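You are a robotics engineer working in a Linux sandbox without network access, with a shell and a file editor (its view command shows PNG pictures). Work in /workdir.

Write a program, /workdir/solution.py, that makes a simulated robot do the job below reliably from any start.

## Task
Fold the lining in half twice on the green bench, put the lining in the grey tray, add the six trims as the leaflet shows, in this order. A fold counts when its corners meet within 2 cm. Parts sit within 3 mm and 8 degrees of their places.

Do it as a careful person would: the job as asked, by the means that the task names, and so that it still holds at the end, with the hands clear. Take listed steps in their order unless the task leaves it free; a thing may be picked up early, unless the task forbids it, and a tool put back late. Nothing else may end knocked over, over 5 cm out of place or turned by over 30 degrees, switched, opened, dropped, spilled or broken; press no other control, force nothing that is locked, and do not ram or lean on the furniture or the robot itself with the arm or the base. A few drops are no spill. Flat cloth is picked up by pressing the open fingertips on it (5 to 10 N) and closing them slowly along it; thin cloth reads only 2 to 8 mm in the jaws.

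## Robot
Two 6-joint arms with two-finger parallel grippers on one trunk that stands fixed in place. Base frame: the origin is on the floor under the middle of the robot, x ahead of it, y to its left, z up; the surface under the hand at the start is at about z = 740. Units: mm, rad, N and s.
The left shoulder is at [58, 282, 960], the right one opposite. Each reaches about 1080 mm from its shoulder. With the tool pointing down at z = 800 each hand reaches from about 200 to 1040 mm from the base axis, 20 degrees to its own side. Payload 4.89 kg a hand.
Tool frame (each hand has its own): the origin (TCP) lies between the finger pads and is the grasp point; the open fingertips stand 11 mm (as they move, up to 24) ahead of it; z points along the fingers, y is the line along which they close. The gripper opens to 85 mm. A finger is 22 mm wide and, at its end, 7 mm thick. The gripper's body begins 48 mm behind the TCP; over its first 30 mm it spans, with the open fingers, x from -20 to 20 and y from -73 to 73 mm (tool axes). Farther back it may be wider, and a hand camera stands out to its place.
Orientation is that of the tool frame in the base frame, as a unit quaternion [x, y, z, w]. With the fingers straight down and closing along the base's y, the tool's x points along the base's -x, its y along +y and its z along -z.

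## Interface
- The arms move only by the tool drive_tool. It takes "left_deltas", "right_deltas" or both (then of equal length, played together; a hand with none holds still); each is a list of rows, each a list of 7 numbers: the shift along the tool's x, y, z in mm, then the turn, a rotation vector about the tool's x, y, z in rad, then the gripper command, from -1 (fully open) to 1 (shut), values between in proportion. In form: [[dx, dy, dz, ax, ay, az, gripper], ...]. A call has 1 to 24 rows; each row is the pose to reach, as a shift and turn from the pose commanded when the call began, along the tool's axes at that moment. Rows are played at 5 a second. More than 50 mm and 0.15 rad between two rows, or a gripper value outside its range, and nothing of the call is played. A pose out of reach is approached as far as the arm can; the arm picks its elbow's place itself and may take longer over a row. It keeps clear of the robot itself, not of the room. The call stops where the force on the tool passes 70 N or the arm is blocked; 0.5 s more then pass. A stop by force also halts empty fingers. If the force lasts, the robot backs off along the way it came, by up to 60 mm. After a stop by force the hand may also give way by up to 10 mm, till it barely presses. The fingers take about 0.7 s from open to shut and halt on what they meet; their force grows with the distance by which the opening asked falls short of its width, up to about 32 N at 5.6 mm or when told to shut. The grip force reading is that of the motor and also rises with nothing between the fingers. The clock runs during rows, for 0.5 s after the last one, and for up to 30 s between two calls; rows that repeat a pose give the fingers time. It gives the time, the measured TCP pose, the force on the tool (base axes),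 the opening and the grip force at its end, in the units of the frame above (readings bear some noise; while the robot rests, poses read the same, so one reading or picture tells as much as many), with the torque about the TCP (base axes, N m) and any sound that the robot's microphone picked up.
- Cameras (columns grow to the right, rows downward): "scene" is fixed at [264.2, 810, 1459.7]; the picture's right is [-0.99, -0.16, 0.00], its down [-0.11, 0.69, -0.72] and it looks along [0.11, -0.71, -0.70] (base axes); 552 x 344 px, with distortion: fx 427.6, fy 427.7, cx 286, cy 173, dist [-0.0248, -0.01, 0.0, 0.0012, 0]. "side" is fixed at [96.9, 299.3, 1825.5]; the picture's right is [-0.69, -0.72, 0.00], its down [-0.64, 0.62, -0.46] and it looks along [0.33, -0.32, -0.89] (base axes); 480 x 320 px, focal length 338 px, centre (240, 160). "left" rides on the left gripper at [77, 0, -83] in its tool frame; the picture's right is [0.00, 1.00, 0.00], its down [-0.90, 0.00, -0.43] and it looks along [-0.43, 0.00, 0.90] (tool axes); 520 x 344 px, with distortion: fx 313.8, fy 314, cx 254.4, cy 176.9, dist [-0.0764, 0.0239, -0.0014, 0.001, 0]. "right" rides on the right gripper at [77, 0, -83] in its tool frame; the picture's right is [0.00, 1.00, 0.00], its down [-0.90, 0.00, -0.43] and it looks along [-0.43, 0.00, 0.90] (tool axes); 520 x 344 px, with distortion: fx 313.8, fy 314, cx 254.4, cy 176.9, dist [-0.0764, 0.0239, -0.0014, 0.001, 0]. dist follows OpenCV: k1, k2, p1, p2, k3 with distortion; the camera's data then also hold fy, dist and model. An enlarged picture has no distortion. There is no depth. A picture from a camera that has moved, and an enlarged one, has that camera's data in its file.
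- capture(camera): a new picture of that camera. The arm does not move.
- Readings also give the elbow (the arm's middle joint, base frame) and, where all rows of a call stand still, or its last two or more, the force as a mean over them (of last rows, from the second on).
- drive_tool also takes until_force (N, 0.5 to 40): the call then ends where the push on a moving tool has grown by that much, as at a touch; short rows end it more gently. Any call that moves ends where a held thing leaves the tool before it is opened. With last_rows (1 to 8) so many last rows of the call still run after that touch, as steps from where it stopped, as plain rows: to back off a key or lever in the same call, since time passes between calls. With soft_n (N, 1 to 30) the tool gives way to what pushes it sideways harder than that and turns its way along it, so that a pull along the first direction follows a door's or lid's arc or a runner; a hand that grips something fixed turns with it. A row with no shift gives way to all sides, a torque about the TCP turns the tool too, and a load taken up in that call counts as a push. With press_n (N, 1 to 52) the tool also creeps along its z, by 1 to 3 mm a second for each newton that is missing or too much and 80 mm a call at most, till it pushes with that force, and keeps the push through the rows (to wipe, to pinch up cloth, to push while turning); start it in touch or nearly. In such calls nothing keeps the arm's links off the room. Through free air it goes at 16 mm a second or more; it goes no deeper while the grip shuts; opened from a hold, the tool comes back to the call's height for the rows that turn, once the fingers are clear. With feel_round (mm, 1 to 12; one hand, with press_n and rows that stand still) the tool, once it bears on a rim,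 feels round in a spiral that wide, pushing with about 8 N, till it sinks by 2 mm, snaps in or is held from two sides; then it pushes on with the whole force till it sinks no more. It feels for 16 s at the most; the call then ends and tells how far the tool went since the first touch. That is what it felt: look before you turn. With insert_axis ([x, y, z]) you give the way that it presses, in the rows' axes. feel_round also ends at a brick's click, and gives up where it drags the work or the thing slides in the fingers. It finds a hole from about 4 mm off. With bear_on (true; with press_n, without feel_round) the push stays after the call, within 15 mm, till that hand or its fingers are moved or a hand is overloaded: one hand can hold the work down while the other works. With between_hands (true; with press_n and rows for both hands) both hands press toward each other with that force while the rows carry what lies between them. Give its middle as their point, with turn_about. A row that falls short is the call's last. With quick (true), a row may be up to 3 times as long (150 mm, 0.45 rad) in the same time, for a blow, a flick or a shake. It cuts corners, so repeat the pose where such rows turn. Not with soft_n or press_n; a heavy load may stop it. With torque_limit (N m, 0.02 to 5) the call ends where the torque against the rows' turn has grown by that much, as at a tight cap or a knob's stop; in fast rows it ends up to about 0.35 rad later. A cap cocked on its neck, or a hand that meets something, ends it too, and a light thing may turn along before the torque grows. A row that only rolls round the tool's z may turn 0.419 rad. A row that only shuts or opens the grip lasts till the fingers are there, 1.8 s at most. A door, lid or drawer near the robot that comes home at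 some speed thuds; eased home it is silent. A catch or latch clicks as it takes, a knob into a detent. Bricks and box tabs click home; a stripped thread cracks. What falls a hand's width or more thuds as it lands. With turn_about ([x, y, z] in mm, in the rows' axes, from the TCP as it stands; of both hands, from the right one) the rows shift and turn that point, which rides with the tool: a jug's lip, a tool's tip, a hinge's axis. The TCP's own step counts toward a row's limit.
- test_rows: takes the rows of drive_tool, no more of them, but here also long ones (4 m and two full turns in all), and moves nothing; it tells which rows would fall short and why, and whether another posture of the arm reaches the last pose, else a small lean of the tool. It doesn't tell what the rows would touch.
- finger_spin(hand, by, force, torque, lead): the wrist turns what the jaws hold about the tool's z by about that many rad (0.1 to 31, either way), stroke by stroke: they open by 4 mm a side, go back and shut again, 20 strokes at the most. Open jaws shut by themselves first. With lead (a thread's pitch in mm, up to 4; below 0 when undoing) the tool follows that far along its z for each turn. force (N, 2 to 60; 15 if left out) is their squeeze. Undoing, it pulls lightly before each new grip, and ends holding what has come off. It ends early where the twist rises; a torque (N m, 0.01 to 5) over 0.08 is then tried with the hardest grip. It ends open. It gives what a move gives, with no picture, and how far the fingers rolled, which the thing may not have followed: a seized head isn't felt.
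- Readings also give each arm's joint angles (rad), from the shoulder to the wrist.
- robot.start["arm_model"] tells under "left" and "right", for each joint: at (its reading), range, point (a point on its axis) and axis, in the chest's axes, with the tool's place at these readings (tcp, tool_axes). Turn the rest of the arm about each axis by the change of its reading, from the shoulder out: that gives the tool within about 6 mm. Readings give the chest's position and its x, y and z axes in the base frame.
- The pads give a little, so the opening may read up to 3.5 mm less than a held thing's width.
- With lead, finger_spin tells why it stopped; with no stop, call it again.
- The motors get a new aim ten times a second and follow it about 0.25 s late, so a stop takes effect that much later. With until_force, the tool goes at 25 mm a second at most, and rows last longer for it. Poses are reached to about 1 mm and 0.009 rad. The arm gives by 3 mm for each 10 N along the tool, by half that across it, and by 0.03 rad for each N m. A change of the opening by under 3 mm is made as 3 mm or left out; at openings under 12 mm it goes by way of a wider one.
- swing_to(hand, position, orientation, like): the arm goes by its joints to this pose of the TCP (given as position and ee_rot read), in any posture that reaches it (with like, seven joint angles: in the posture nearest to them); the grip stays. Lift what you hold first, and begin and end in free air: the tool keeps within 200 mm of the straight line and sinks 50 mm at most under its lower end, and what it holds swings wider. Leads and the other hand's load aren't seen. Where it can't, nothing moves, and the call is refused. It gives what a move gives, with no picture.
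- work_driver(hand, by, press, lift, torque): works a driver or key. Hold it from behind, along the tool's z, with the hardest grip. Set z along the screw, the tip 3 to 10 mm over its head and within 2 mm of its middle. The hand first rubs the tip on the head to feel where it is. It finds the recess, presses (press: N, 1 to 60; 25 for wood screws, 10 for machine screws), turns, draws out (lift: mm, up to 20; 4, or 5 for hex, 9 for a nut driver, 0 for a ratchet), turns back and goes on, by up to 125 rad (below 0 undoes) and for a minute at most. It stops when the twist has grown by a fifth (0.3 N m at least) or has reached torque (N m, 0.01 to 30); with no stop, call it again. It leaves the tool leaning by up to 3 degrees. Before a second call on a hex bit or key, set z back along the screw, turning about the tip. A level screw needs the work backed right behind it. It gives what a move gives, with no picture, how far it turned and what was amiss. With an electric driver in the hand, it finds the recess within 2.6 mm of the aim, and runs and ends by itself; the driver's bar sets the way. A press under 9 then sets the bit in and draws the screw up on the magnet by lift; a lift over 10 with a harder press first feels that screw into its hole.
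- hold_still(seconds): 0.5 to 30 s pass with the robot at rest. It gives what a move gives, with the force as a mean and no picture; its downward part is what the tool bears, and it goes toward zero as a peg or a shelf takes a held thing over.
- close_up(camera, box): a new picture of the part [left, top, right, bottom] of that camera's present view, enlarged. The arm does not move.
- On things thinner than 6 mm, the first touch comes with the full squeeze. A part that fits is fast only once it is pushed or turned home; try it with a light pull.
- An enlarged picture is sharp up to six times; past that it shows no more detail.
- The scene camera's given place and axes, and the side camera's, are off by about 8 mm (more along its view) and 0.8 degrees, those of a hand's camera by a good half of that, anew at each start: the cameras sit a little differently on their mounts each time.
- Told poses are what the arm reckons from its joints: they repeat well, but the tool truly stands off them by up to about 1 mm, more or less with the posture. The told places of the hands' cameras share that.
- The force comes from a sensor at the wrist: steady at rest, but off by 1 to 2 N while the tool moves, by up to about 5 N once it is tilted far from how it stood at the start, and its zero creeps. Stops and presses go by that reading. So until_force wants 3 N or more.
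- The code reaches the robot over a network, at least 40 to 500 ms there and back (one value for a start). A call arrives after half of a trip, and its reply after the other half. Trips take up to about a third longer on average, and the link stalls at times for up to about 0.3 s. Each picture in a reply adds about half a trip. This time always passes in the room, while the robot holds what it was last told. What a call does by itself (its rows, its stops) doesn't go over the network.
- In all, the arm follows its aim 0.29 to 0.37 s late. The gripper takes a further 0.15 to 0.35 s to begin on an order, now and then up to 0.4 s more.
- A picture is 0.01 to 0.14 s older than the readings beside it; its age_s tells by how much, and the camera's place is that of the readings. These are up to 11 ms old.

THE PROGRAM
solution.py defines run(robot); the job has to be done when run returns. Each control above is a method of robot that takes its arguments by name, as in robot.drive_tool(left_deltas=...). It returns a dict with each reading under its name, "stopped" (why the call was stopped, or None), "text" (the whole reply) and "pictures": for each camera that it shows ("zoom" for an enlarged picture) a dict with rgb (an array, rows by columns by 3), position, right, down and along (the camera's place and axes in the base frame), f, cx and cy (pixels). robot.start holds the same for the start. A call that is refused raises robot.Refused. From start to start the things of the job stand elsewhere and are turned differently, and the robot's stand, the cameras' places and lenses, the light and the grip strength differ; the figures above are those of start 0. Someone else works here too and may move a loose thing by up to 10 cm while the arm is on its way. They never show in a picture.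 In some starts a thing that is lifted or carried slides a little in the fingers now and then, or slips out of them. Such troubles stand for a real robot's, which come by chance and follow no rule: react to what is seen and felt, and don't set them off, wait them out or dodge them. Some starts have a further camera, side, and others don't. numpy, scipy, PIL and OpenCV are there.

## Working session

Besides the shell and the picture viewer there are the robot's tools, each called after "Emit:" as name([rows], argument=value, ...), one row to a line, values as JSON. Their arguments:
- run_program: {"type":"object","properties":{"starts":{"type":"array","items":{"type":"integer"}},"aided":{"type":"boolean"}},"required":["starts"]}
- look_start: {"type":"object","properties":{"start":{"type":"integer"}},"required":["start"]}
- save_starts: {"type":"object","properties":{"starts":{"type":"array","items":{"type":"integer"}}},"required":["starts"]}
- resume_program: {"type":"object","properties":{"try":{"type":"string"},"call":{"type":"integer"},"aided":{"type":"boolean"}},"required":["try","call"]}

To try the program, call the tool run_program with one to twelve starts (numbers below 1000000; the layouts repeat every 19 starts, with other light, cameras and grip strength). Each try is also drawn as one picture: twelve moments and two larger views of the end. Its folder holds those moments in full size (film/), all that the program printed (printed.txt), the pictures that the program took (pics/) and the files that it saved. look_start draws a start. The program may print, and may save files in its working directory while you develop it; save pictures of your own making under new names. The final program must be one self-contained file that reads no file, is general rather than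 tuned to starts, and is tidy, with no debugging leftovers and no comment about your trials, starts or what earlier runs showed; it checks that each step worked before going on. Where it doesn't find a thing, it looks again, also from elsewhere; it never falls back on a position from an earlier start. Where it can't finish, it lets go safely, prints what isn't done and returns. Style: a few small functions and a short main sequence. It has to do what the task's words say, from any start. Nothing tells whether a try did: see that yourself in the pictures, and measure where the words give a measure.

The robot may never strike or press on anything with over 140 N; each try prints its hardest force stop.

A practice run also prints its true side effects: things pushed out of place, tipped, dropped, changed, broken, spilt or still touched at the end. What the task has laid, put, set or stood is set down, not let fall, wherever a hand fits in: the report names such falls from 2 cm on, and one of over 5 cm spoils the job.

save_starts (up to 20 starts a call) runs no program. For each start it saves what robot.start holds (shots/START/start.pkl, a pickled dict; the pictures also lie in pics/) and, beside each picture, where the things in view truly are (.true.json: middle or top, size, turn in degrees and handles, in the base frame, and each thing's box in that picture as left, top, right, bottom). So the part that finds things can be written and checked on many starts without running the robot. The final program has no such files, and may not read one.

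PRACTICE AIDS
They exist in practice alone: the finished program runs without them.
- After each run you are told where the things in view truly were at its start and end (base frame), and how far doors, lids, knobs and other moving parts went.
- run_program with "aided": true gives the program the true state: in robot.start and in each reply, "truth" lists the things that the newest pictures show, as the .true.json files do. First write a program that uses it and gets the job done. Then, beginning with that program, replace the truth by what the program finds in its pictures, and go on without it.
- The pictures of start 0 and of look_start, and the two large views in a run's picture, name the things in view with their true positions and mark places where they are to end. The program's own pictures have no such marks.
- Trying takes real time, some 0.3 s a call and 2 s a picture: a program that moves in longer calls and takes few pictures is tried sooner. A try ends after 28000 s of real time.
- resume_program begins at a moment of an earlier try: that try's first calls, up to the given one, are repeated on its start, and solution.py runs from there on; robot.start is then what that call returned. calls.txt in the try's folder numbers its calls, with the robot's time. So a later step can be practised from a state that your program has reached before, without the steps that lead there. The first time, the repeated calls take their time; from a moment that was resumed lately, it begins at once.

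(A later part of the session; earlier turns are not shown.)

```bash
cd /workdir; ls; ls dev dev/old tmp; wc -l dev/*.py; cat dev/mk; cat dev/p1_core.py
```

```text
__pycache__
dev
pics
runs
shots
solution.py
start0
tmp
dev:
check.py
dbg.py
e40.py
e41.py
e42.py
e43.py
e44.py
e45.py
e50.py
e51.py
e52.py
mk
old
p1_core.py
p2_clothsee.py
p3_survey.py
p4_spread.py
p5_fold.py
p6_trimsee.py
p7_trims.py
sub.py
t_cal.py
t_cal2.py
t_corn.py
t_tray0.py

dev/old:
base0.py
e1.py
e10.py
e11.py
e12.py
e13.py
e14.py
e15.py
e16.py
e17.py
e18.py
e19.py
e2.py
e20.py
e21.py
e22.py
e23.py
e24.py
e25.py
e26.py
e27.py
e28.py
e29.py
e3.py
e30.py
e31.py
e32.py
e33.py
e4.py
e5.py
e6.py
e7.py
e8.py
e9.py
p1_core.py
p1_v1.py
p2_clothsee.py
p3_spread.py
p4_layout.py
p4_v1.py
p5_v1.py
p7_v1.py
x1.py
x2.py
x3.py
x4.py
x5.py
x6.py
x7.py

tmp:
a.png
all.py
b.png
count_e10
count_e11
count_e12
count_e13
count_e14
count_e15
count_e16
count_e17
count_e18
count_e19
count_e22
count_e23
count_e24
count_e25
count_e27
count_e29
count_e30
count_e31
count_e32
count_e33
count_e40
count_e41
count_e52
count_e7
count_e8
count_e9
ed.py
f2
lg
load.py
log.txt
m_scene_0.png
m_scene_1.png
m_side_0.png
m_side_1.png
meas.py
mont.py
multi.py
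o1
o2
res
rows.py
seq.py
sheet.py
t.py
t1.py
t2.py
    10 dev/check.py
   114 dev/dbg.py
    30 dev/e40.py
    19 dev/e41.py
    46 dev/e42.py
    21 dev/e43.py
    25 dev/e44.py
    14 dev/e45.py
    18 dev/e50.py
    14 dev/e51.py
    25 dev/e52.py
   352 dev/p1_core.py
   107 dev/p2_clothsee.py
    84 dev/p3_survey.py
   189 dev/p4_spread.py
   180 dev/p5_fold.py
   167 dev/p6_trimsee.py
   291 dev/p7_trims.py
     2 dev/sub.py
    56 dev/t_cal.py
    47 dev/t_cal2.py
    17 dev/t_corn.py
    12 dev/t_tray0.py
  1840 total
#!/bin/bash
cd /workdir; f=""; for n in "$@"; do f="$f dev/$n.py"; rm -f tmp/count_$n; done; cat dev/p[0-9]_*.py dev/dbg.py $f > solution.py; python3 -m py_compile solution.py; date
python3 /workdir/dev/check.py
"""Spreads the lining, folds it twice, lays it in the tray and adds the six trims.

Lengths are in mm, in the base frame. Everything is found with the two hand cameras.
"""
import re
from contextlib import suppress

import cv2
import numpy as np
from scipy import ndimage
from scipy.optimize import least_squares
from scipy.signal import find_peaks
from scipy.spatial.transform import Rotation

HANDS = ('left', 'right')
SHOULDER = {'left': np.array([60., 420.]), 'right': np.array([60., -420.])}
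REACH = 880.            # from a shoulder's axis, with the tool pointing down
BENCH = 740.
TRAVEL = 1080.          # tool height that clears everything on the bench
OPEN = 85.
FINGERS = 24.           # the shut fingertips stand this far ahead of the TCP
GIVE = 0.3              # the arm gives by this much for each N along the tool
X, Y, Z = np.eye(3)
CAMERA_AT = np.array([77., 0., -83.])
CAMERA_AXIS = np.array([-0.4305, 0., 0.9026])
CAMERA_TILT = 25.5


class Failed(Exception):
    """A step could not be done."""


# ---------------------------------------------------------------- geometry

def unit(v):
    return np.asarray(v, float) / np.linalg.norm(v)


def at(xy, z):
    return np.array([xy[0], xy[1], z], float)


def heading(v):
    return np.degrees(np.arctan2(v[1], v[0]))


def bearing(degrees):
    return np.array([np.cos(np.radians(degrees)), np.sin(np.radians(degrees))])


def leftward(v):
    return np.array([-v[1], v[0]])


def half_turn(degrees, around=0.):
    """The angle, give or take half turns, that lies nearest to `around`."""
    return (degrees - around + 90) % 180 - 90 + around


def tool(yaw=0., lean=0.):
    """Tool axes: fingers down, leaning away from the camera's side by `lean`, turned by `yaw`."""
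    return Rotation.from_euler('yz', [180 - lean, yaw], degrees=True).as_matrix()


def turn(axis, degrees):
    return Rotation.from_rotvec(unit(axis) * np.radians(degrees)).as_matrix()


def blend(axes, other, share):
    return axes @ Rotation.from_rotvec(Rotation.from_matrix(axes.T @ other).as_rotvec() * share).as_matrix()


def reach_of_fingers(opening):
    return FINGERS - 13 * (opening / OPEN) ** 3


def by_tips(tips, axes):
    """The pose that puts the shut fingertips at `tips`."""
    return tips - axes[:, 2] * FINGERS, axes


def wrist(hand, place, axes):
    """Where the wrist and the forearm's end stand for a pose of the tool, and the heading of the arm."""
    side = 1 if hand == 'right' else -1
    centre = place - 242 * axes[:, 2]
    out = centre[:2] - SHOULDER[hand]
    course = heading(out) - side * np.degrees(np.arcsin(min(134 / np.linalg.norm(out), 1)))
    inward = side * at(leftward(bearing(course)), 0)
    return centre, centre + 100 * side * unit(np.cross(inward, axes[:, 2])) - 127 * inward, course


def twist(hand, place, axes):
    """How far the wrist is rolled for that pose; it stops just short of half a turn either way."""
    return (heading(axes[:, 1]) - 90 - wrist(hand, place, axes)[2] + 180) % 360 - 180


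def off_body(hand, tips, axes):
    """The pose at `tips`, leaning outward as far as it takes to keep the wrist off the robot."""
    for lean in range(45):
        place, leaning = by_tips(tips, turn(Y, lean) @ axes)
        if np.linalg.norm(wrist(hand, place, leaning)[0][:2] - SHOULDER[hand]) > np.interp(place[2], [850, 1090], [290, 180]):
            break
    return place, leaning


def meeting(places, rays):
    """The point nearest to all the rays, and by how much they miss it."""
    across = np.eye(3) - np.asarray(rays)[:, :, None] * np.asarray(rays)[:, None]
    point = np.linalg.solve(across.sum(0), np.einsum('nij,nj->i', across, places))
    return point, np.linalg.norm(np.einsum('nij,nj->ni', across, point - places), axis=1).max()


# ---------------------------------------------------------------- cameras

class View:
    """A picture with its camera; `fix` corrects the camera's place on its mount."""

    def __init__(self, picture, fix=np.zeros(6)):
        told = np.array([picture['right'], picture['down'], picture['along']]).T
        self.picture, self.rgb = picture, picture['rgb']
        self.place = picture['position'] + told @ fix[:3]
        self.axes = told @ Rotation.from_rotvec(fix[3:]).as_matrix()
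        self.lens = np.array([[picture['f'], 0, picture['cx']],
                              [0, picture.get('fy', picture['f']), picture['cy']], [0, 0, 1]])
        self.dist = np.array(picture.get('dist', np.zeros(5)), float)
        self.shades = {}

    def shade(self, blur):
        if blur not in self.shades:
            self.shades[blur] = np.log(cv2.GaussianBlur(self.rgb.astype(np.float32), (0, 0), blur) + 10)
        return self.shades[blur]

    def shows(self, pixels):
        """Whether those pixels lie in the picture and beside the open fingers."""
        aside, down = np.moveaxis((pixels - self.lens[:2, 2]) / np.diag(self.lens)[:2], -1, 0)
        return np.all((pixels > 0) & (pixels < self.rgb.shape[1::-1]), -1) & ((down < 0.17) | (np.abs(aside) < 0.33))

    def rays(self, pixels):
        flat = cv2.undistortPoints(np.reshape(pixels, (-1, 1, 2)).astype(float), self.lens, self.dist)[:, 0]
        rays = np.c_[flat, np.ones(len(flat))] @ self.axes.T
        return rays / np.linalg.norm(rays, axis=1, keepdims=True)

    def points(self, pixels, z):
        rays = self.rays(pixels)
        return self.place + rays * (z - self.place[2]) / rays[:, 2:]

    def pixels(self, points):
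        seen = (np.asarray(points, float) - self.place) @ self.axes
        depth = np.maximum(seen[..., 2], 1.)
        x, y = seen[..., 0] / depth, seen[..., 1] / depth
        k1, k2, p1, p2, k3 = self.dist
        r2 = np.minimum(x * x + y * y, 2.)
        gain = 1 + r2 * (k1 + r2 * (k2 + r2 * k3))
        bent = np.stack([x * gain + 2 * p1 * x * y + p2 * (r2 + 2 * x * x),
                         y * gain + 2 * p2 * x * y + p1 * (r2 + 2 * y * y)], -1)
        return bent * np.diag(self.lens)[:2] + self.lens[:2, 2]

    def plan(self, origin, size, z, cell=1.):
        """The picture laid on the level z: rows run along x and columns along y from `origin`."""
        x, y = np.meshgrid(*(o + np.arange(0, s, cell) for o, s in zip(origin, size)), indexing='ij')
        uv = self.pixels(np.stack([x, y, np.full_like(x, z)], -1)).astype(np.float32)
        return cv2.remap(self.rgb, uv[..., 0], uv[..., 1], cv2.INTER_CUBIC)


def feature_tracks(pictures):
    """Rows of (track, picture, column, row) for the features that three pictures or more share."""
    beside_fingers = np.full(pictures[0]['rgb'].shape[:2], 255, np.uint8)
    beside_fingers[215:, :165] = beside_fingers[215:, 345:] = 0
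    sift = cv2.SIFT_create(contrastThreshold=0.02, enable_precise_upscale=True)
    found = [sift.detectAndCompute(cv2.cvtColor(p['rgb'], cv2.COLOR_RGB2GRAY), beside_fingers) for p in pictures]
    tracks = {}
    for i, (spots, marks) in enumerate(found):
        for j, (other_spots, other_marks) in enumerate(found):
            if i != j and min(len(spots), len(other_spots)) > 2:
                for best, second in cv2.BFMatcher().knnMatch(marks, other_marks, 2):
                    if best.distance < 0.75 * second.distance:
                        track = tracks.setdefault((i, best.queryIdx), [(i, *spots[best.queryIdx].pt)])
                        track.append((j, *other_spots[best.trainIdx].pt))
    return np.array([(n, *sight) for n, track in enumerate(tracks.values()) if len(track) > 2 for sight in track])


def mount_error(pictures):
    """The shift and turn of a hand camera that make the rays to shared features meet."""
    scale = np.array([5, 5, 5, .01, .01, .01])

    def misses(x, sights):
        track = sights[:, 0].astype(int)
        rays, places = np.zeros((2, len(sights), 3))
        for j in np.unique(sights[:, 1]).astype(int):
            view, mine = View(pictures[j], x * scale), sights[:, 1] == j
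            rays[mine], places[mine] = view.rays(sights[mine, 2:]), view.place
        across = np.eye(3) - rays[:, :, None] * rays[:, None]
        a, b = np.zeros((track.max() + 1, 3, 3)) + 1e-9 * np.eye(3), np.zeros((track.max() + 1, 3, 1))
        np.add.at(a, track, across)
        np.add.at(b, track, across @ places[:, :, None])
        towards = np.linalg.solve(a, b)[track, :, 0] - places
        return pictures[0]['f'] * np.cross(rays, towards / np.linalg.norm(towards, axis=1, keepdims=True))

    sights, x = feature_tracks(pictures), np.zeros(6)
    for gate in (12, 3, 1.2):
        if len(sights) < 100:
            return None
        kept = sights[~np.isin(sights[:, 0], sights[np.linalg.norm(misses(x, sights), axis=1) > gate, 0])]
        if len(kept) < 100:
            return None
        x = least_squares(lambda v: np.r_[misses(v, kept).ravel(), v], x, loss='soft_l1', f_scale=gate / 4).x
    return x * scale


# ---------------------------------------------------------------- motion

class Rig:
    """The robot, moved by poses in the base frame."""

    def __init__(self, robot):
        self.robot, self.state = robot, robot.start
        self.opening = {hand: OPEN for hand in HANDS}
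        self.fix = {hand: np.zeros(6) for hand in HANDS}
        self.zero = {}

    def place(self, hand):
        return np.array(self.state[hand + '_position'], float)

    def axes(self, hand):
        return Rotation.from_quat(self.state[hand + '_ee_rot']).as_matrix()

    def tips(self, hand):
        return self.place(hand) + self.axes(hand)[:, 2] * FINGERS

    def gap(self, hand):
        return self.state[hand + '_finger_gap']

    def force(self, hand):
        return np.array(self.state[hand + '_wrist_force'], float)

    def drive(self, rows, **options):
        """Plays rows of (shift, turn, opening) for each hand; tells the row that ended the call early, if any."""
        deltas = {hand + '_deltas': [[*map(float, row[:6]), float(np.clip(1 - 2 * row[6] / OPEN, -1, 1))] for row in r]
                  for hand, r in rows.items()}
        self.state = self.robot.drive_tool(**deltas, **options)
        stop = self.state['stopped'] or ''
        short = np.array(re.findall(r'row (\d+):.*?short by ([\d.]+) mm and ([\d.]+) rad', self.state['text']), float)
        ends = [int(row) for row in re.findall(r'in row (\d+)', stop)] + [int(row) for row, _, _ in short]
        last = min(ends) - 1 if ends else None
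        self.opening.update({hand: r[-1 if last is None else min(last, len(r) - 1)][6] for hand, r in rows.items()})
        if any(mm > 8 or rad > 0.08 for _, mm, rad in short):
            raise Failed('an arm could not get where it had to')
        if stop and not (self.touched() or 'left the tool' in stop or 'feel_round' in options):
            raise Failed('a hand met something')
        return last

    def touched(self):
        return 'as much as was asked' in (self.state['stopped'] or '')

    def press(self, hands, force):
        """Lowers or raises the hands by small steps until each presses down with about that force."""
        for _ in range(15):
            missing = {hand: force - self.force(hand)[2] + self.zero[hand] for hand in hands}
            if max(map(abs, missing.values())) < force / 5 + 0.2:
                return
            self.drive({hand: [[*-GIVE * missing[hand] * self.axes(hand)[2], 0, 0, 0, self.opening[hand]]] * 2 for hand in hands})

    def touch_down(self, poses, force):
        """Brings each hand's fingertips down at its (place, axes), to press on the cloth there."""
        self.move({hand: [by_tips(at(xy, BENCH + height), axes) for height in (np.clip(self.tips(hand)[2] - BENCH, 40, 180), 40)]
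                   for hand, (xy, axes) in poses.items()})
        self.wait()
        self.zero = {hand: self.force(hand)[2] for hand in poses}
        self.shift(poses, -33 * Z, step=7)
        self.press(poses, force)

    def plot(self, paths, step):
        """Poses at most `step` apart through each hand's goals, starting where it stands."""
        poses = {hand: [(self.place(hand), self.axes(hand))] for hand in paths}
        for goals in zip(*paths.values()):
            legs = {hand: (*poses[hand][-1], place, poses[hand][-1][1] if axes is None else axes)
                    for hand, (place, axes) in zip(paths, goals)}
            count = 1 + int(max(max(np.linalg.norm(end - start) / step, Rotation.from_matrix(old.T @ new).magnitude() / 0.14)
                                for start, old, end, new in legs.values()))
            for hand, (start, old, end, new) in legs.items():
                poses[hand] += [(start + (end - start) * k, blend(old, new, k)) for k in np.arange(1, count + 1) / count]
        return poses

    def move(self, paths, step=48., **options):
        """Moves each hand through its list of (place, axes), in time with the other; tells if a touch ended it."""
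        poses = self.plot(paths, step)
        count = len(next(iter(poses.values()))) - 1
        for first in range(0, count, 24):
            rows = {}
            for hand, track in poses.items():
                origin, frame = track[first]
                rows[hand] = [[*frame.T @ (place - origin), *Rotation.from_matrix(frame.T @ axes).as_rotvec(),
                               self.opening[hand]] for place, axes in track[first + 1:first + 25]]
            last = self.drive(rows, **options)
            if self.touched():
                return True
            if last is not None:
                rest = min(first + last + 2, count + (not self.state['stopped']))
                return self.move({hand: track[rest:] for hand, track in poses.items()}, step, **options)
        return False

    def route(self, hand, place, axes):
        """The poses of a way to that pose on which the wrist does not roll against its stop."""
        old, new = twist(hand, self.place(hand), self.axes(hand)), twist(hand, place, axes)
        middle = (self.place(hand) + place) / 2
        return [(middle, tool(wrist(hand, middle, tool())[2] + (old + new) / 2))] * int(abs(new - old) > 140) + [(place, axes)]

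    def reaches(self, hand, path):
        origin, frame = self.place(hand), self.axes(hand)
        rows = [[*frame.T @ (place - origin), *Rotation.from_matrix(frame.T @ axes).as_rotvec(), 0.] for place, axes in path]
        return 'hand would fall short' not in self.robot.test_rows(**{hand + '_deltas': np.array(rows).tolist()})['text']

    def go(self, hand, place, axes=None, **options):
        return self.move({hand: [(place, axes)]}, **options)

    def shift(self, hands, by, **options):
        return self.move({hand: [(self.place(hand) + by, None)] for hand in hands}, **options)

    def rise(self, hands, z):
        """Up to that height; an outstretched arm is drawn in on the way."""
        paths = {}
        for hand in hands:
            out = wrist(hand, self.place(hand), self.axes(hand))[0][:2] - SHOULDER[hand]
            if self.place(hand)[2] < z - 3:
                paths[hand] = [(at(self.place(hand)[:2] - unit(out) * max(np.linalg.norm(out) - 830, 0), z), None)]
        if paths:
            self.move(paths)

    def grip(self, hands, *openings):
        while openings:
            last = self.drive({hand: [[0] * 6 + [opening] for opening in openings] for hand in hands})
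            openings = () if last is None else openings[last + 1:]

    def wait(self, seconds=0.5):
        self.state = self.robot.hold_still(seconds=seconds)

    def look(self, hand, box=None):
        if box is None:
            return View(self.robot.capture(camera=hand)['pictures'][hand], self.fix[hand])
        return View(self.robot.close_up(camera=hand, box=box)['pictures']['zoom'], self.fix[hand])

    def look_at(self, hand, target, distance, yaw=0., slant=0., roll=0., box=None):
        """A picture of `target` from that far, slanting outward by `slant` or as far as the reach needs, and sideways by `roll`."""
        for slant in np.arange(slant, slant + 41, 4):
            axes = turn(at(bearing(yaw), 0), roll) @ tool(yaw, slant - CAMERA_TILT)
            place = target - axes @ (CAMERA_AXIS * distance + CAMERA_AT)
            if np.linalg.norm(wrist(hand, place, axes)[1] - at(SHOULDER[hand], 960)) < 795:
                break
        self.opening[hand] = OPEN
        self.move({hand: self.route(hand, place, axes)})
        self.wait()
        return self.look(hand, box)
```

```bash
cd /workdir; cat dev/p2_clothsee.py dev/p3_survey.py dev/p4_spread.py
```

```text
# ---------------------------------------------------------------- seeing the lining

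SIDE = 310.             # of the square lining
MAP_ORIGIN, MAP_SIZE = np.array([100., -950.]), np.array([800., 1400.])


def hsv(rgb, blur=1.):
    return np.moveaxis(cv2.cvtColor(cv2.GaussianBlur(rgb, (0, 0), blur), cv2.COLOR_RGB2HSV).astype(float), -1, 0)


def largest(mask):
    labels, count = ndimage.label(mask)
    return labels == 1 + np.argmax(np.bincount(labels.ravel())[1:]) if count else mask


def is_lining(rgb):
    """The patch that holds the most deep yellow, with its paler sheen."""
    hue, saturation, value = hsv(rgb)
    yellow = ndimage.binary_opening((hue > 16.5) & (hue < 36) & (saturation > 85) & (value > 35), iterations=2)
    labels, _ = ndimage.label(yellow)
    deep = np.bincount(labels[yellow & (saturation > 155) & (hue > 18.5)], minlength=1)
    return (labels == np.argmax(deep)) & (deep.max() > 200)


def warmth(rgb):
    return (rgb[..., 0] - rgb[..., 2]) / (rgb[..., 0] + rgb[..., 2] + 5)


def is_bench(rgb):
    hue, saturation, value = hsv(rgb)
    return (hue > 45) & (hue < 100) & (saturation > 35) & (value > 15)


class Lining:
    """The lining's outline and corners, from a picture taken above it."""

    def __init__(self, view, z=BENCH + 2):
        self.view, self.plan = view, view.plan(MAP_ORIGIN, MAP_SIZE, z)
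        core = is_lining(self.plan)
        self.area, self.whole = 0., False
        if core.sum() < 4000:
            return
        soft = cv2.GaussianBlur(self.plan.astype(np.float32), (0, 0), 1.)
        near = ndimage.distance_transform_edt(~core)
        rim = 0.4 * np.median(soft[core], 0) + 0.6 * np.median(soft[(near > 5) & (near < 12)], 0)
        self.mask = ndimage.binary_fill_holes(largest((warmth(soft) > warmth(rim)) & (near < 15)))
        outline = max(cv2.findContours(self.mask.astype(np.uint8), cv2.RETR_EXTERNAL, cv2.CHAIN_APPROX_NONE)[0], key=len)
        outline = ndimage.gaussian_filter1d(outline[:, 0, ::-1] + MAP_ORIGIN, 1.5, axis=0, mode='wrap')
        run = np.r_[0, np.cumsum(np.linalg.norm(np.diff(outline, axis=0), axis=1))]
        self.outline = np.stack([np.interp(np.arange(run[-1]), run, c) for c in outline.T], -1)
        self.area = float(self.mask.sum())
        self.centre = np.array(ndimage.center_of_mass(self.mask)) + MAP_ORIGIN
        self.shade = np.log(soft[..., :2].sum(-1) + 1)
        self.whole = np.mean(self.plan[(near > 4) & (near < 8)].max(1) == 0) < 0.002
        middle, _, angle = cv2.minAreaRect(self.outline.astype(np.float32))
        self.middle, self.ahead = np.array(middle), bearing((angle + 45) % 90 - 45)
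        self.across = leftward(self.ahead)
        self.size = np.ptp(self.outline @ np.c_[self.ahead, self.across], axis=0)
        self.fill = self.area / self.size.prod()

    def edge(self, start, way):
        """Where the outline is crossed on going from `start` along `way`."""
        along, aside = (self.outline - start) @ way, (self.outline - start) @ leftward(way)
        crossing = np.argsort(np.abs(aside) + 1e3 * (along < 0))[:16]
        return start + way * np.median(along[crossing])

    def corners(self):
        """The outline's tips, the likeliest true corner first."""
        ahead, behind = (np.roll(self.outline, k, 0) - self.outline for k in (-16, 16))
        angle = np.degrees(np.arctan2(ahead[:, 0] * behind[:, 1] - ahead[:, 1] * behind[:, 0],
                                      np.sum(ahead * behind, 1))) % 360
        tips = np.flatnonzero((angle == ndimage.minimum_filter1d(angle, 31, mode='wrap')) & (angle < 140))
        return sorted((Corner(self, i) for i in tips), key=lambda corner: corner.doubt)


class Corner:
    """A tip of the outline: its place, its two edges, and how unlike a flat corner it is."""

    def __init__(self, lining, index):
        outline, self.index = lining.outline, index
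        arms = [outline[(index + way * np.arange(5, 45)) % len(outline)] for way in (1, -1)]
        self.edges = [unit(arm[15:25].mean(0) - arm[:10].mean(0)) for arm in arms]
        self.place = outline[index]
        self.angle = np.degrees(np.arccos(np.clip(self.edges[0] @ self.edges[1], -1, 1)))
        normals = [np.array([-edge[1], edge[0]]) for edge in self.edges]
        self.bend = max(np.abs((arm - arm[:25].mean(0)) @ n).max() for arm, n in zip(arms, normals))
        self.blunt = max(abs((self.place - arm[:25].mean(0)) @ n) for arm, n in zip(arms, normals))
        u, v = np.meshgrid(np.arange(6, 40, 2.), np.arange(6, 40, 2.))
        inside = self.place + u.reshape(-1, 1) * self.edges[0] + v.reshape(-1, 1) * self.edges[1]
        self.uneven = np.std(ndimage.map_coordinates(lining.shade, (inside - MAP_ORIGIN).T, order=1, mode='nearest'))
        self.doubt = np.linalg.norm([(self.angle - 88) / 15, self.bend / 5, self.blunt / 3, self.uneven / 0.04])


def hanging_tips(view, guess):
    """The rays to the lowest tips of the lining that hangs near `guess`."""
    hue, saturation, _ = hsv(view.rgb, 0.6)
    patch = ndimage.binary_propagation(is_lining(view.rgb), np.ones((3, 3)), (hue > 15) & (hue < 42) & (saturation > 85))
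    lowest = (patch * np.arange(len(patch))[:, None]).max(0)
    columns, found = find_peaks(lowest, prominence=4, height=1)
    tips = np.c_[columns, found['peak_heights']]
    per_mm = view.lens[0, 0] / np.linalg.norm(guess - view.place)
    tips = tips[np.linalg.norm(tips - view.pixels(guess), axis=1) < 75 * per_mm]
    if not len(tips):
        raise Failed('the corners of the lining were not seen')
    return view.rays(tips[tips[:, 1] > tips[:, 1].max() - 25 * per_mm])


# ---------------------------------------------------------------- the survey

PARK = {'left': np.array([450., 380., TRAVEL]), 'right': np.array([450., -420., TRAVEL])}
SURVEY = [([480, -60, BENCH], 540, 0, 0), ([630, -40, 800], 450, 0, 10), ([600, 40, 800], 420, 60, 30),
          ([630, -40, 800], 380, 0, 45), ([600, -100, 800], 420, -60, 30), ([520, 80, 780], 430, 0, 25)]


def park(rig, *hands):
    """Straight up, then out of the way."""
    rig.rise(hands, TRAVEL - 100)
    for hand in hands:
        rig.move({hand: rig.route(hand, PARK[hand], tool())})


class Bench:
    """Where the bench is bare (or under the lining): a site for folding, and a spot with room to turn the lining."""

    def __init__(self, views):
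        plans = [view.plan(MAP_ORIGIN, MAP_SIZE, BENCH, 4.) for view in views]
        bare = np.any([ndimage.binary_opening(is_bench(plan) | is_lining(plan)) for plan in plans], 0)
        bare = ndimage.binary_fill_holes(largest(ndimage.binary_closing(bare, iterations=2)))
        self.clearance = 4 * ndimage.distance_transform_edt(bare)
        self.wall = MAP_ORIGIN[1] + 4 * np.median(np.argmax(bare[80:130], 1))
        for depth in range(360, 300, -8):
            fits = np.argwhere(ndimage.minimum_filter(bare, (depth // 4, 109), mode='constant')) * 4 + MAP_ORIGIN
            fits = fits[(fits[:, 1] > -480) & (fits[:, 1] < 0)]
            if len(fits):
                break
        else:
            raise Failed('there is no room on the bench to spread the lining')
        self.site = fits[fits[:, 1] > fits[:, 1].max() - 10].mean(0)
        roomy = np.argwhere(self.clearance >= min(self.clearance.max(), 228)) * 4 + MAP_ORIGIN
        self.spot = roomy[np.argmin(np.linalg.norm(roomy - self.site, axis=1))]

    def room(self, xy):
        return ndimage.map_coordinates(self.clearance, (np.reshape(xy, (-1, 2)) - MAP_ORIGIN).T / 4, order=1)

    def reached(self, xy, margin):
        """Whether the right hand can touch the bench there, clear of the robot, the wall and all that stands about."""
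        out = xy - SHOULDER['right']
        return 185 < np.linalg.norm(out) < REACH and abs(leftward(unit(out)) @ xy) > 215 and \
            self.room(xy)[0] > 10 and self.room(xy + [max(300 - xy[0], 0), 0])[0] > margin and \
            wrist('right', at(xy, BENCH), tool())[1][1] > self.wall + 85


def survey(rig):
    """Finds how each hand's camera really sits, from its pictures of the leaflet and the tray."""
    park(rig, *HANDS)
    views = []
    for hand in HANDS:
        pictures = []
        for shift in (0, -80, 80):
            pictures += [rig.look_at(hand, np.add(target, [0, shift, 0]), *how).picture for target, *how in SURVEY]
            fix = mount_error(pictures)
            if fix is not None:
                break
        else:
            raise Failed(f'the {hand} camera could not be calibrated')
        rig.fix[hand] = fix
        views += [View(picture, fix) for picture in pictures]
        if hand == 'right':
            views += [rig.look_at(hand, at([x, -500], BENCH), 540) for x in (620, 470)]
        else:
            park(rig, hand)
    return Bench(views)


def find_lining(rig, guess):
    """Looks from above until the whole lining is in the middle of the picture."""
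    rig.rise(HANDS, TRAVEL - 100)
    if rig.place('left')[1] < 250:
        park(rig, 'left')
    elsewhere = [np.array(xy, float) for xy in ([450, -450], [450, -100], [600, -550], [450, 100])]
    for _ in range(8):
        spot = np.clip(guess + [70, 0], [440, -560], [700, 60])
        lining = Lining(rig.look_at('right', at(spot, BENCH), 520))
        if lining.area and lining.whole and np.linalg.norm(lining.centre - guess) < 70:
            return lining
        if not lining.area and not elsewhere:
            break
        guess = lining.centre if lining.area else elsewhere.pop(0)
    raise Failed('the lining was not found')


# ---------------------------------------------------------------- spreading the lining

SIGN = {'left': 1, 'right': -1}
INSET = 13.             # the lining is pinched this far from its edge


def slide(rig, start, end):
    """The right hand draws the cloth from `start` to `end` under its fingertips."""
    axes = max((off_body('right', at(xy, BENCH), tool())[1] for xy in (start, (start + end) / 2, end)), key=lambda a: a[2, 2])
    rig.opening['right'] = 0
    rig.touch_down({'right': (start, axes)}, 7)
    legs = 1 + int(np.linalg.norm(end - start) / 55)
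    for _ in range(legs):
        rig.press(['right'], 7)
        rig.shift(['right'], at(end - start, 0) / legs, step=10)
        note('leg')
    rig.shift(['right'], 60 * Z, step=25)


def pulls(bench, lining, corner, longest):
    """The (start, end, swerve) of the outward pulls at that tip of the lining for which there is room."""
    away = heading(unit(-sum(corner.edges)) + unit(corner.place - lining.centre))
    for swerve in range(-60, 61, 10):
        for length in np.arange(30, longest + 1, 10):
            start = corner.place + (18 + length / 12) * unit(sum(corner.edges))
            end = start + length * bearing(away + swerve)
            if not bench.reached(start, 30) or not bench.reached(end, 60) or np.linalg.norm(end - SHOULDER['right']) < 220:
                break
            yield start, end, swerve


def opening_pull(bench, lining, pulled):
    """The start and end of the pull most likely to open the lining; tips near `pulled` have just had one."""
    options = []
    for corner in lining.corners():
        wanted = np.clip(260 - np.linalg.norm(corner.place - lining.centre), 40, 150) * (1.4 if lining.area < 55000 else 1)
        for start, end, swerve in pulls(bench, lining, corner, wanted):
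            fresh = 0.1 if min((np.linalg.norm(start - last) for last in pulled), default=99) < 45 else 1
            roomy = 1 + np.clip((bench.spot - lining.centre) @ unit(end - start) / 300, -0.5, 0.5)
            worth = fresh * roomy * np.linalg.norm(end - start) * np.cos(np.radians(swerve)) / (1 + corner.doubt / 3)
            options.append((-worth, *start, *end))
    if not options:
        raise Failed('no corner of the lining is within reach')
    return np.reshape(min(options)[1:], (2, 2))


def awkwardness(bench, middle, ahead):
    """By how much the ends of the lining's middle line lie beyond the hands' easy reach."""
    misses = [3 * (abs(heading(ahead)) - 45)]
    for hand in HANDS:
        xy = middle + SIGN[hand] * leftward(ahead) * (SIDE / 2 - INSET)
        out = xy - SHOULDER[hand]
        misses += [300 - np.linalg.norm(out), np.linalg.norm(out) - 850, 255 - abs(leftward(unit(out)) @ xy),
                   70 - bench.room(xy)[0], bench.wall + 85 - wrist(hand, at(xy, BENCH), tool())[1][1]]
    return np.maximum(misses, 0).sum()


def towing_pull(bench, lining, ahead):
    """The start and end of the pull that best brings the flat lining within reach; it follows like a trailer."""
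    options = []
    for corner in lining.corners():
        for start, end, swerve in pulls(bench, lining, corner, 180) if corner.doubt < 2 else ():
            length, way = np.linalg.norm(end - start), heading(end - start)
            skew = (heading(start - lining.middle) - way + 180) % 360 - 180
            rest = 2 * np.degrees(np.arctan(np.tan(np.radians(skew / 2)) * np.exp(-length / 270)))
            middle = end - np.linalg.norm(start - lining.middle) * bearing(way + rest)
            cost = sum(awkwardness(bench, middle + off, bearing(heading(ahead) + rest - skew + more))
                       for off, more in (([15, 0], 4), ([-15, 0], -4), ([0, 15], 0), ([0, -15], 0)))
            options.append((cost / 4 + length / 20 + abs(swerve) / 10, *start, *end))
    return np.reshape(min(options)[1:], (2, 2)) if options else opening_pull(bench, lining, [])


def way_to_fold(bench, lining):
    """The handiest direction across a middle line whose ends both lie flat, and how deep its corners are tucked."""
    ways = []
    for ahead in (lining.ahead, lining.across, -lining.ahead, -lining.across):
        along, aside = ((lining.outline - lining.middle) @ np.c_[ahead, leftward(ahead)]).T
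        inside = np.minimum(np.ptp(along) / 2 - np.abs(along), np.ptp(aside) / 2 - np.abs(aside))
        if np.abs(lining.size - SIDE - 6).max() < 9 and lining.fill > 0.8 and inside[np.abs(along) < 50].max() < 10:
            cost = awkwardness(bench, lining.middle, ahead) + inside[along > 0].max() + abs(heading(ahead)) / 10
            ways.append((cost, inside.max(), *ahead))
    return (np.array(min(ways)[2:]), min(ways)[1]) if ways else (None, np.inf)


def drape(rig, xy, way, path):
    """The right hand pinches the cloth up at `xy`, carries it through the (place, height) of `path` and lets go."""
    axes = tool(half_turn(heading(way)))
    pinch(rig, {'right': (xy, off_body('right', at(xy, BENCH), axes)[1])}, 30.)
    rig.move({'right': [off_body('right', at(place, BENCH + height), axes) for place, height in path]}, step=20)
    put_down(rig)


def open_tuck(rig, bench, lining):
    """Lifts the fold of the largest tucked corner, so that the corner falls open; tells whether there was one."""
    square = [lining.middle + (a * lining.ahead * lining.size[0] + b * lining.across * lining.size[1]) / 2
              for a in (1, -1) for b in (1, -1)]
    inward = max((lining.outline[np.argmin(np.linalg.norm(lining.outline - tip, axis=1))] - tip for tip in square),
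                 key=np.linalg.norm)
    depth, inward = np.linalg.norm(inward), unit(inward)
    xy = min(square, key=lambda tip: tip @ inward) + inward * (depth + 20)
    if depth < 25 or lining.area < 0.7 * SIDE ** 2 or not bench.reached(xy, 50):
        return False
    drape(rig, xy, inward, [(xy + inward * 10, 40), (xy + inward * (depth / 2 + 20), depth + 60),
                            (xy + inward * (depth + 45), depth / 2 + 10), (xy + inward * (depth + 35), 14)])
    return True


def unfold(rig, bench):
    """Lets the lining hang from its far edge, so that all its folds fall open, and lays it on the bench again."""
    lining = find_lining(rig, bench.site)
    xy = lining.edge(lining.centre, X[:2]) - 25 * X[:2]
    drape(rig, xy, X[:2], [(xy, 370)] + [(bench.spot + [x, 0], height) for x, height in ((-120, 360), (-60, 270), (150, 14))])


def spread_out(rig, bench):
    """Pulls the lining flat by its tips and within reach; a corner that stays tucked under falls open in the fold."""
    lining, pulled, idle, tows = find_lining(rig, bench.spot), [], 0, 0
    for _ in range(20):
        ahead, tucked = way_to_fold(bench, lining)
        flat = ahead is not None and (tucked < 7 or idle > 1) and tucked < V['tuck']
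        if flat and awkwardness(bench, lining.middle, ahead) <= 4 * tows:
            return lining, ahead
        area, guess, tows = lining.area, lining.centre, tows + flat
        try:
            if not flat and idle > 1 and open_tuck(rig, bench, lining):
                pulled, idle = [], -1
            else:
                start, end = towing_pull(bench, lining, ahead) if flat else opening_pull(bench, lining, pulled[-2:])
                slide(rig, start, end)
                pulled, guess = pulled + [end], guess + (end - start) / 2
        except Failed:
            put_down(rig)
        lining = find_lining(rig, guess)
        idle = 0 if lining.area > area + 2500 else idle + 1
    raise Failed('the lining could not be spread flat')


# ---------------------------------------------------------------- taking cloth

def pinch(rig, poses, opening, drift=0.):
    """Presses the open fingertips on the cloth and closes them slowly along it; a pose is (place, axes).

    With a drift of 1 or -1, one finger stays where it is and the other one goes all the way.
    """
    for force in (7, 10, 10):
        rig.opening.update(dict.fromkeys(poses, opening))
        rig.touch_down(poses, force)
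        for wide, narrow in ((opening, opening * 0.7), (opening * 0.7, opening * 0.4), (opening * 0.4, 0)):
            rig.press(poses, force)
            note('closing', wide)
            rig.drive({hand: [[0, drift * (wide - now) / 2, reach_of_fingers(wide) - reach_of_fingers(now), 0, 0, 0, now]
                              for now in np.linspace(wide, narrow, 4)[1:]] for hand in poses})
            note('closed', narrow)
        rig.grip(poses, 0, 0, 0)
        note('pressed')
        poses = {hand: pose for hand, pose in poses.items() if rig.gap(hand) < 0.8}
        if not poses:
            return
        rig.shift(poses, 40 * Z)
    raise Failed('the lining could not be pinched up')


def holding(rig, hands):
    if min(rig.gap(hand) for hand in hands) < 0.8:
        raise Failed('the lining is not in the fingers')


def put_down(rig):
    """Lowers whatever cloth the hands still hold, lets go of it and draws the hands back."""
    shut = [hand for hand in HANDS if rig.opening[hand] < 15]
    held = [hand for hand in shut if rig.gap(hand) > 0.8]
    drop = min((rig.tips(hand)[2] - BENCH - 15 for hand in held), default=0)
    with suppress(Failed):
        if drop > 80:
            rig.shift(held, -Z * (drop - 80), step=30)
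        if drop > 3:
            rig.shift(held, -Z * min(drop, 80), until_force=5)
    with suppress(Failed):
        if shut:
            rig.grip(shut, 10, 20, 30, 30, 30)
    close = np.linalg.norm(rig.place('left') - rig.place('right')) < 260
    for hand, other in (HANDS, HANDS[::-1]):
        with suppress(Failed):
            if rig.place(hand)[2] < TRAVEL - 120:
                apart = unit((rig.place(hand) - rig.place(other)) * [1, 1, 0]) * 50 * close
                back = rig.place(hand) - 45 * rig.axes(hand)[:, 2]
                rig.move({hand: [(back, None), (back + apart + 50 * Z, None)]}, step=15)
```

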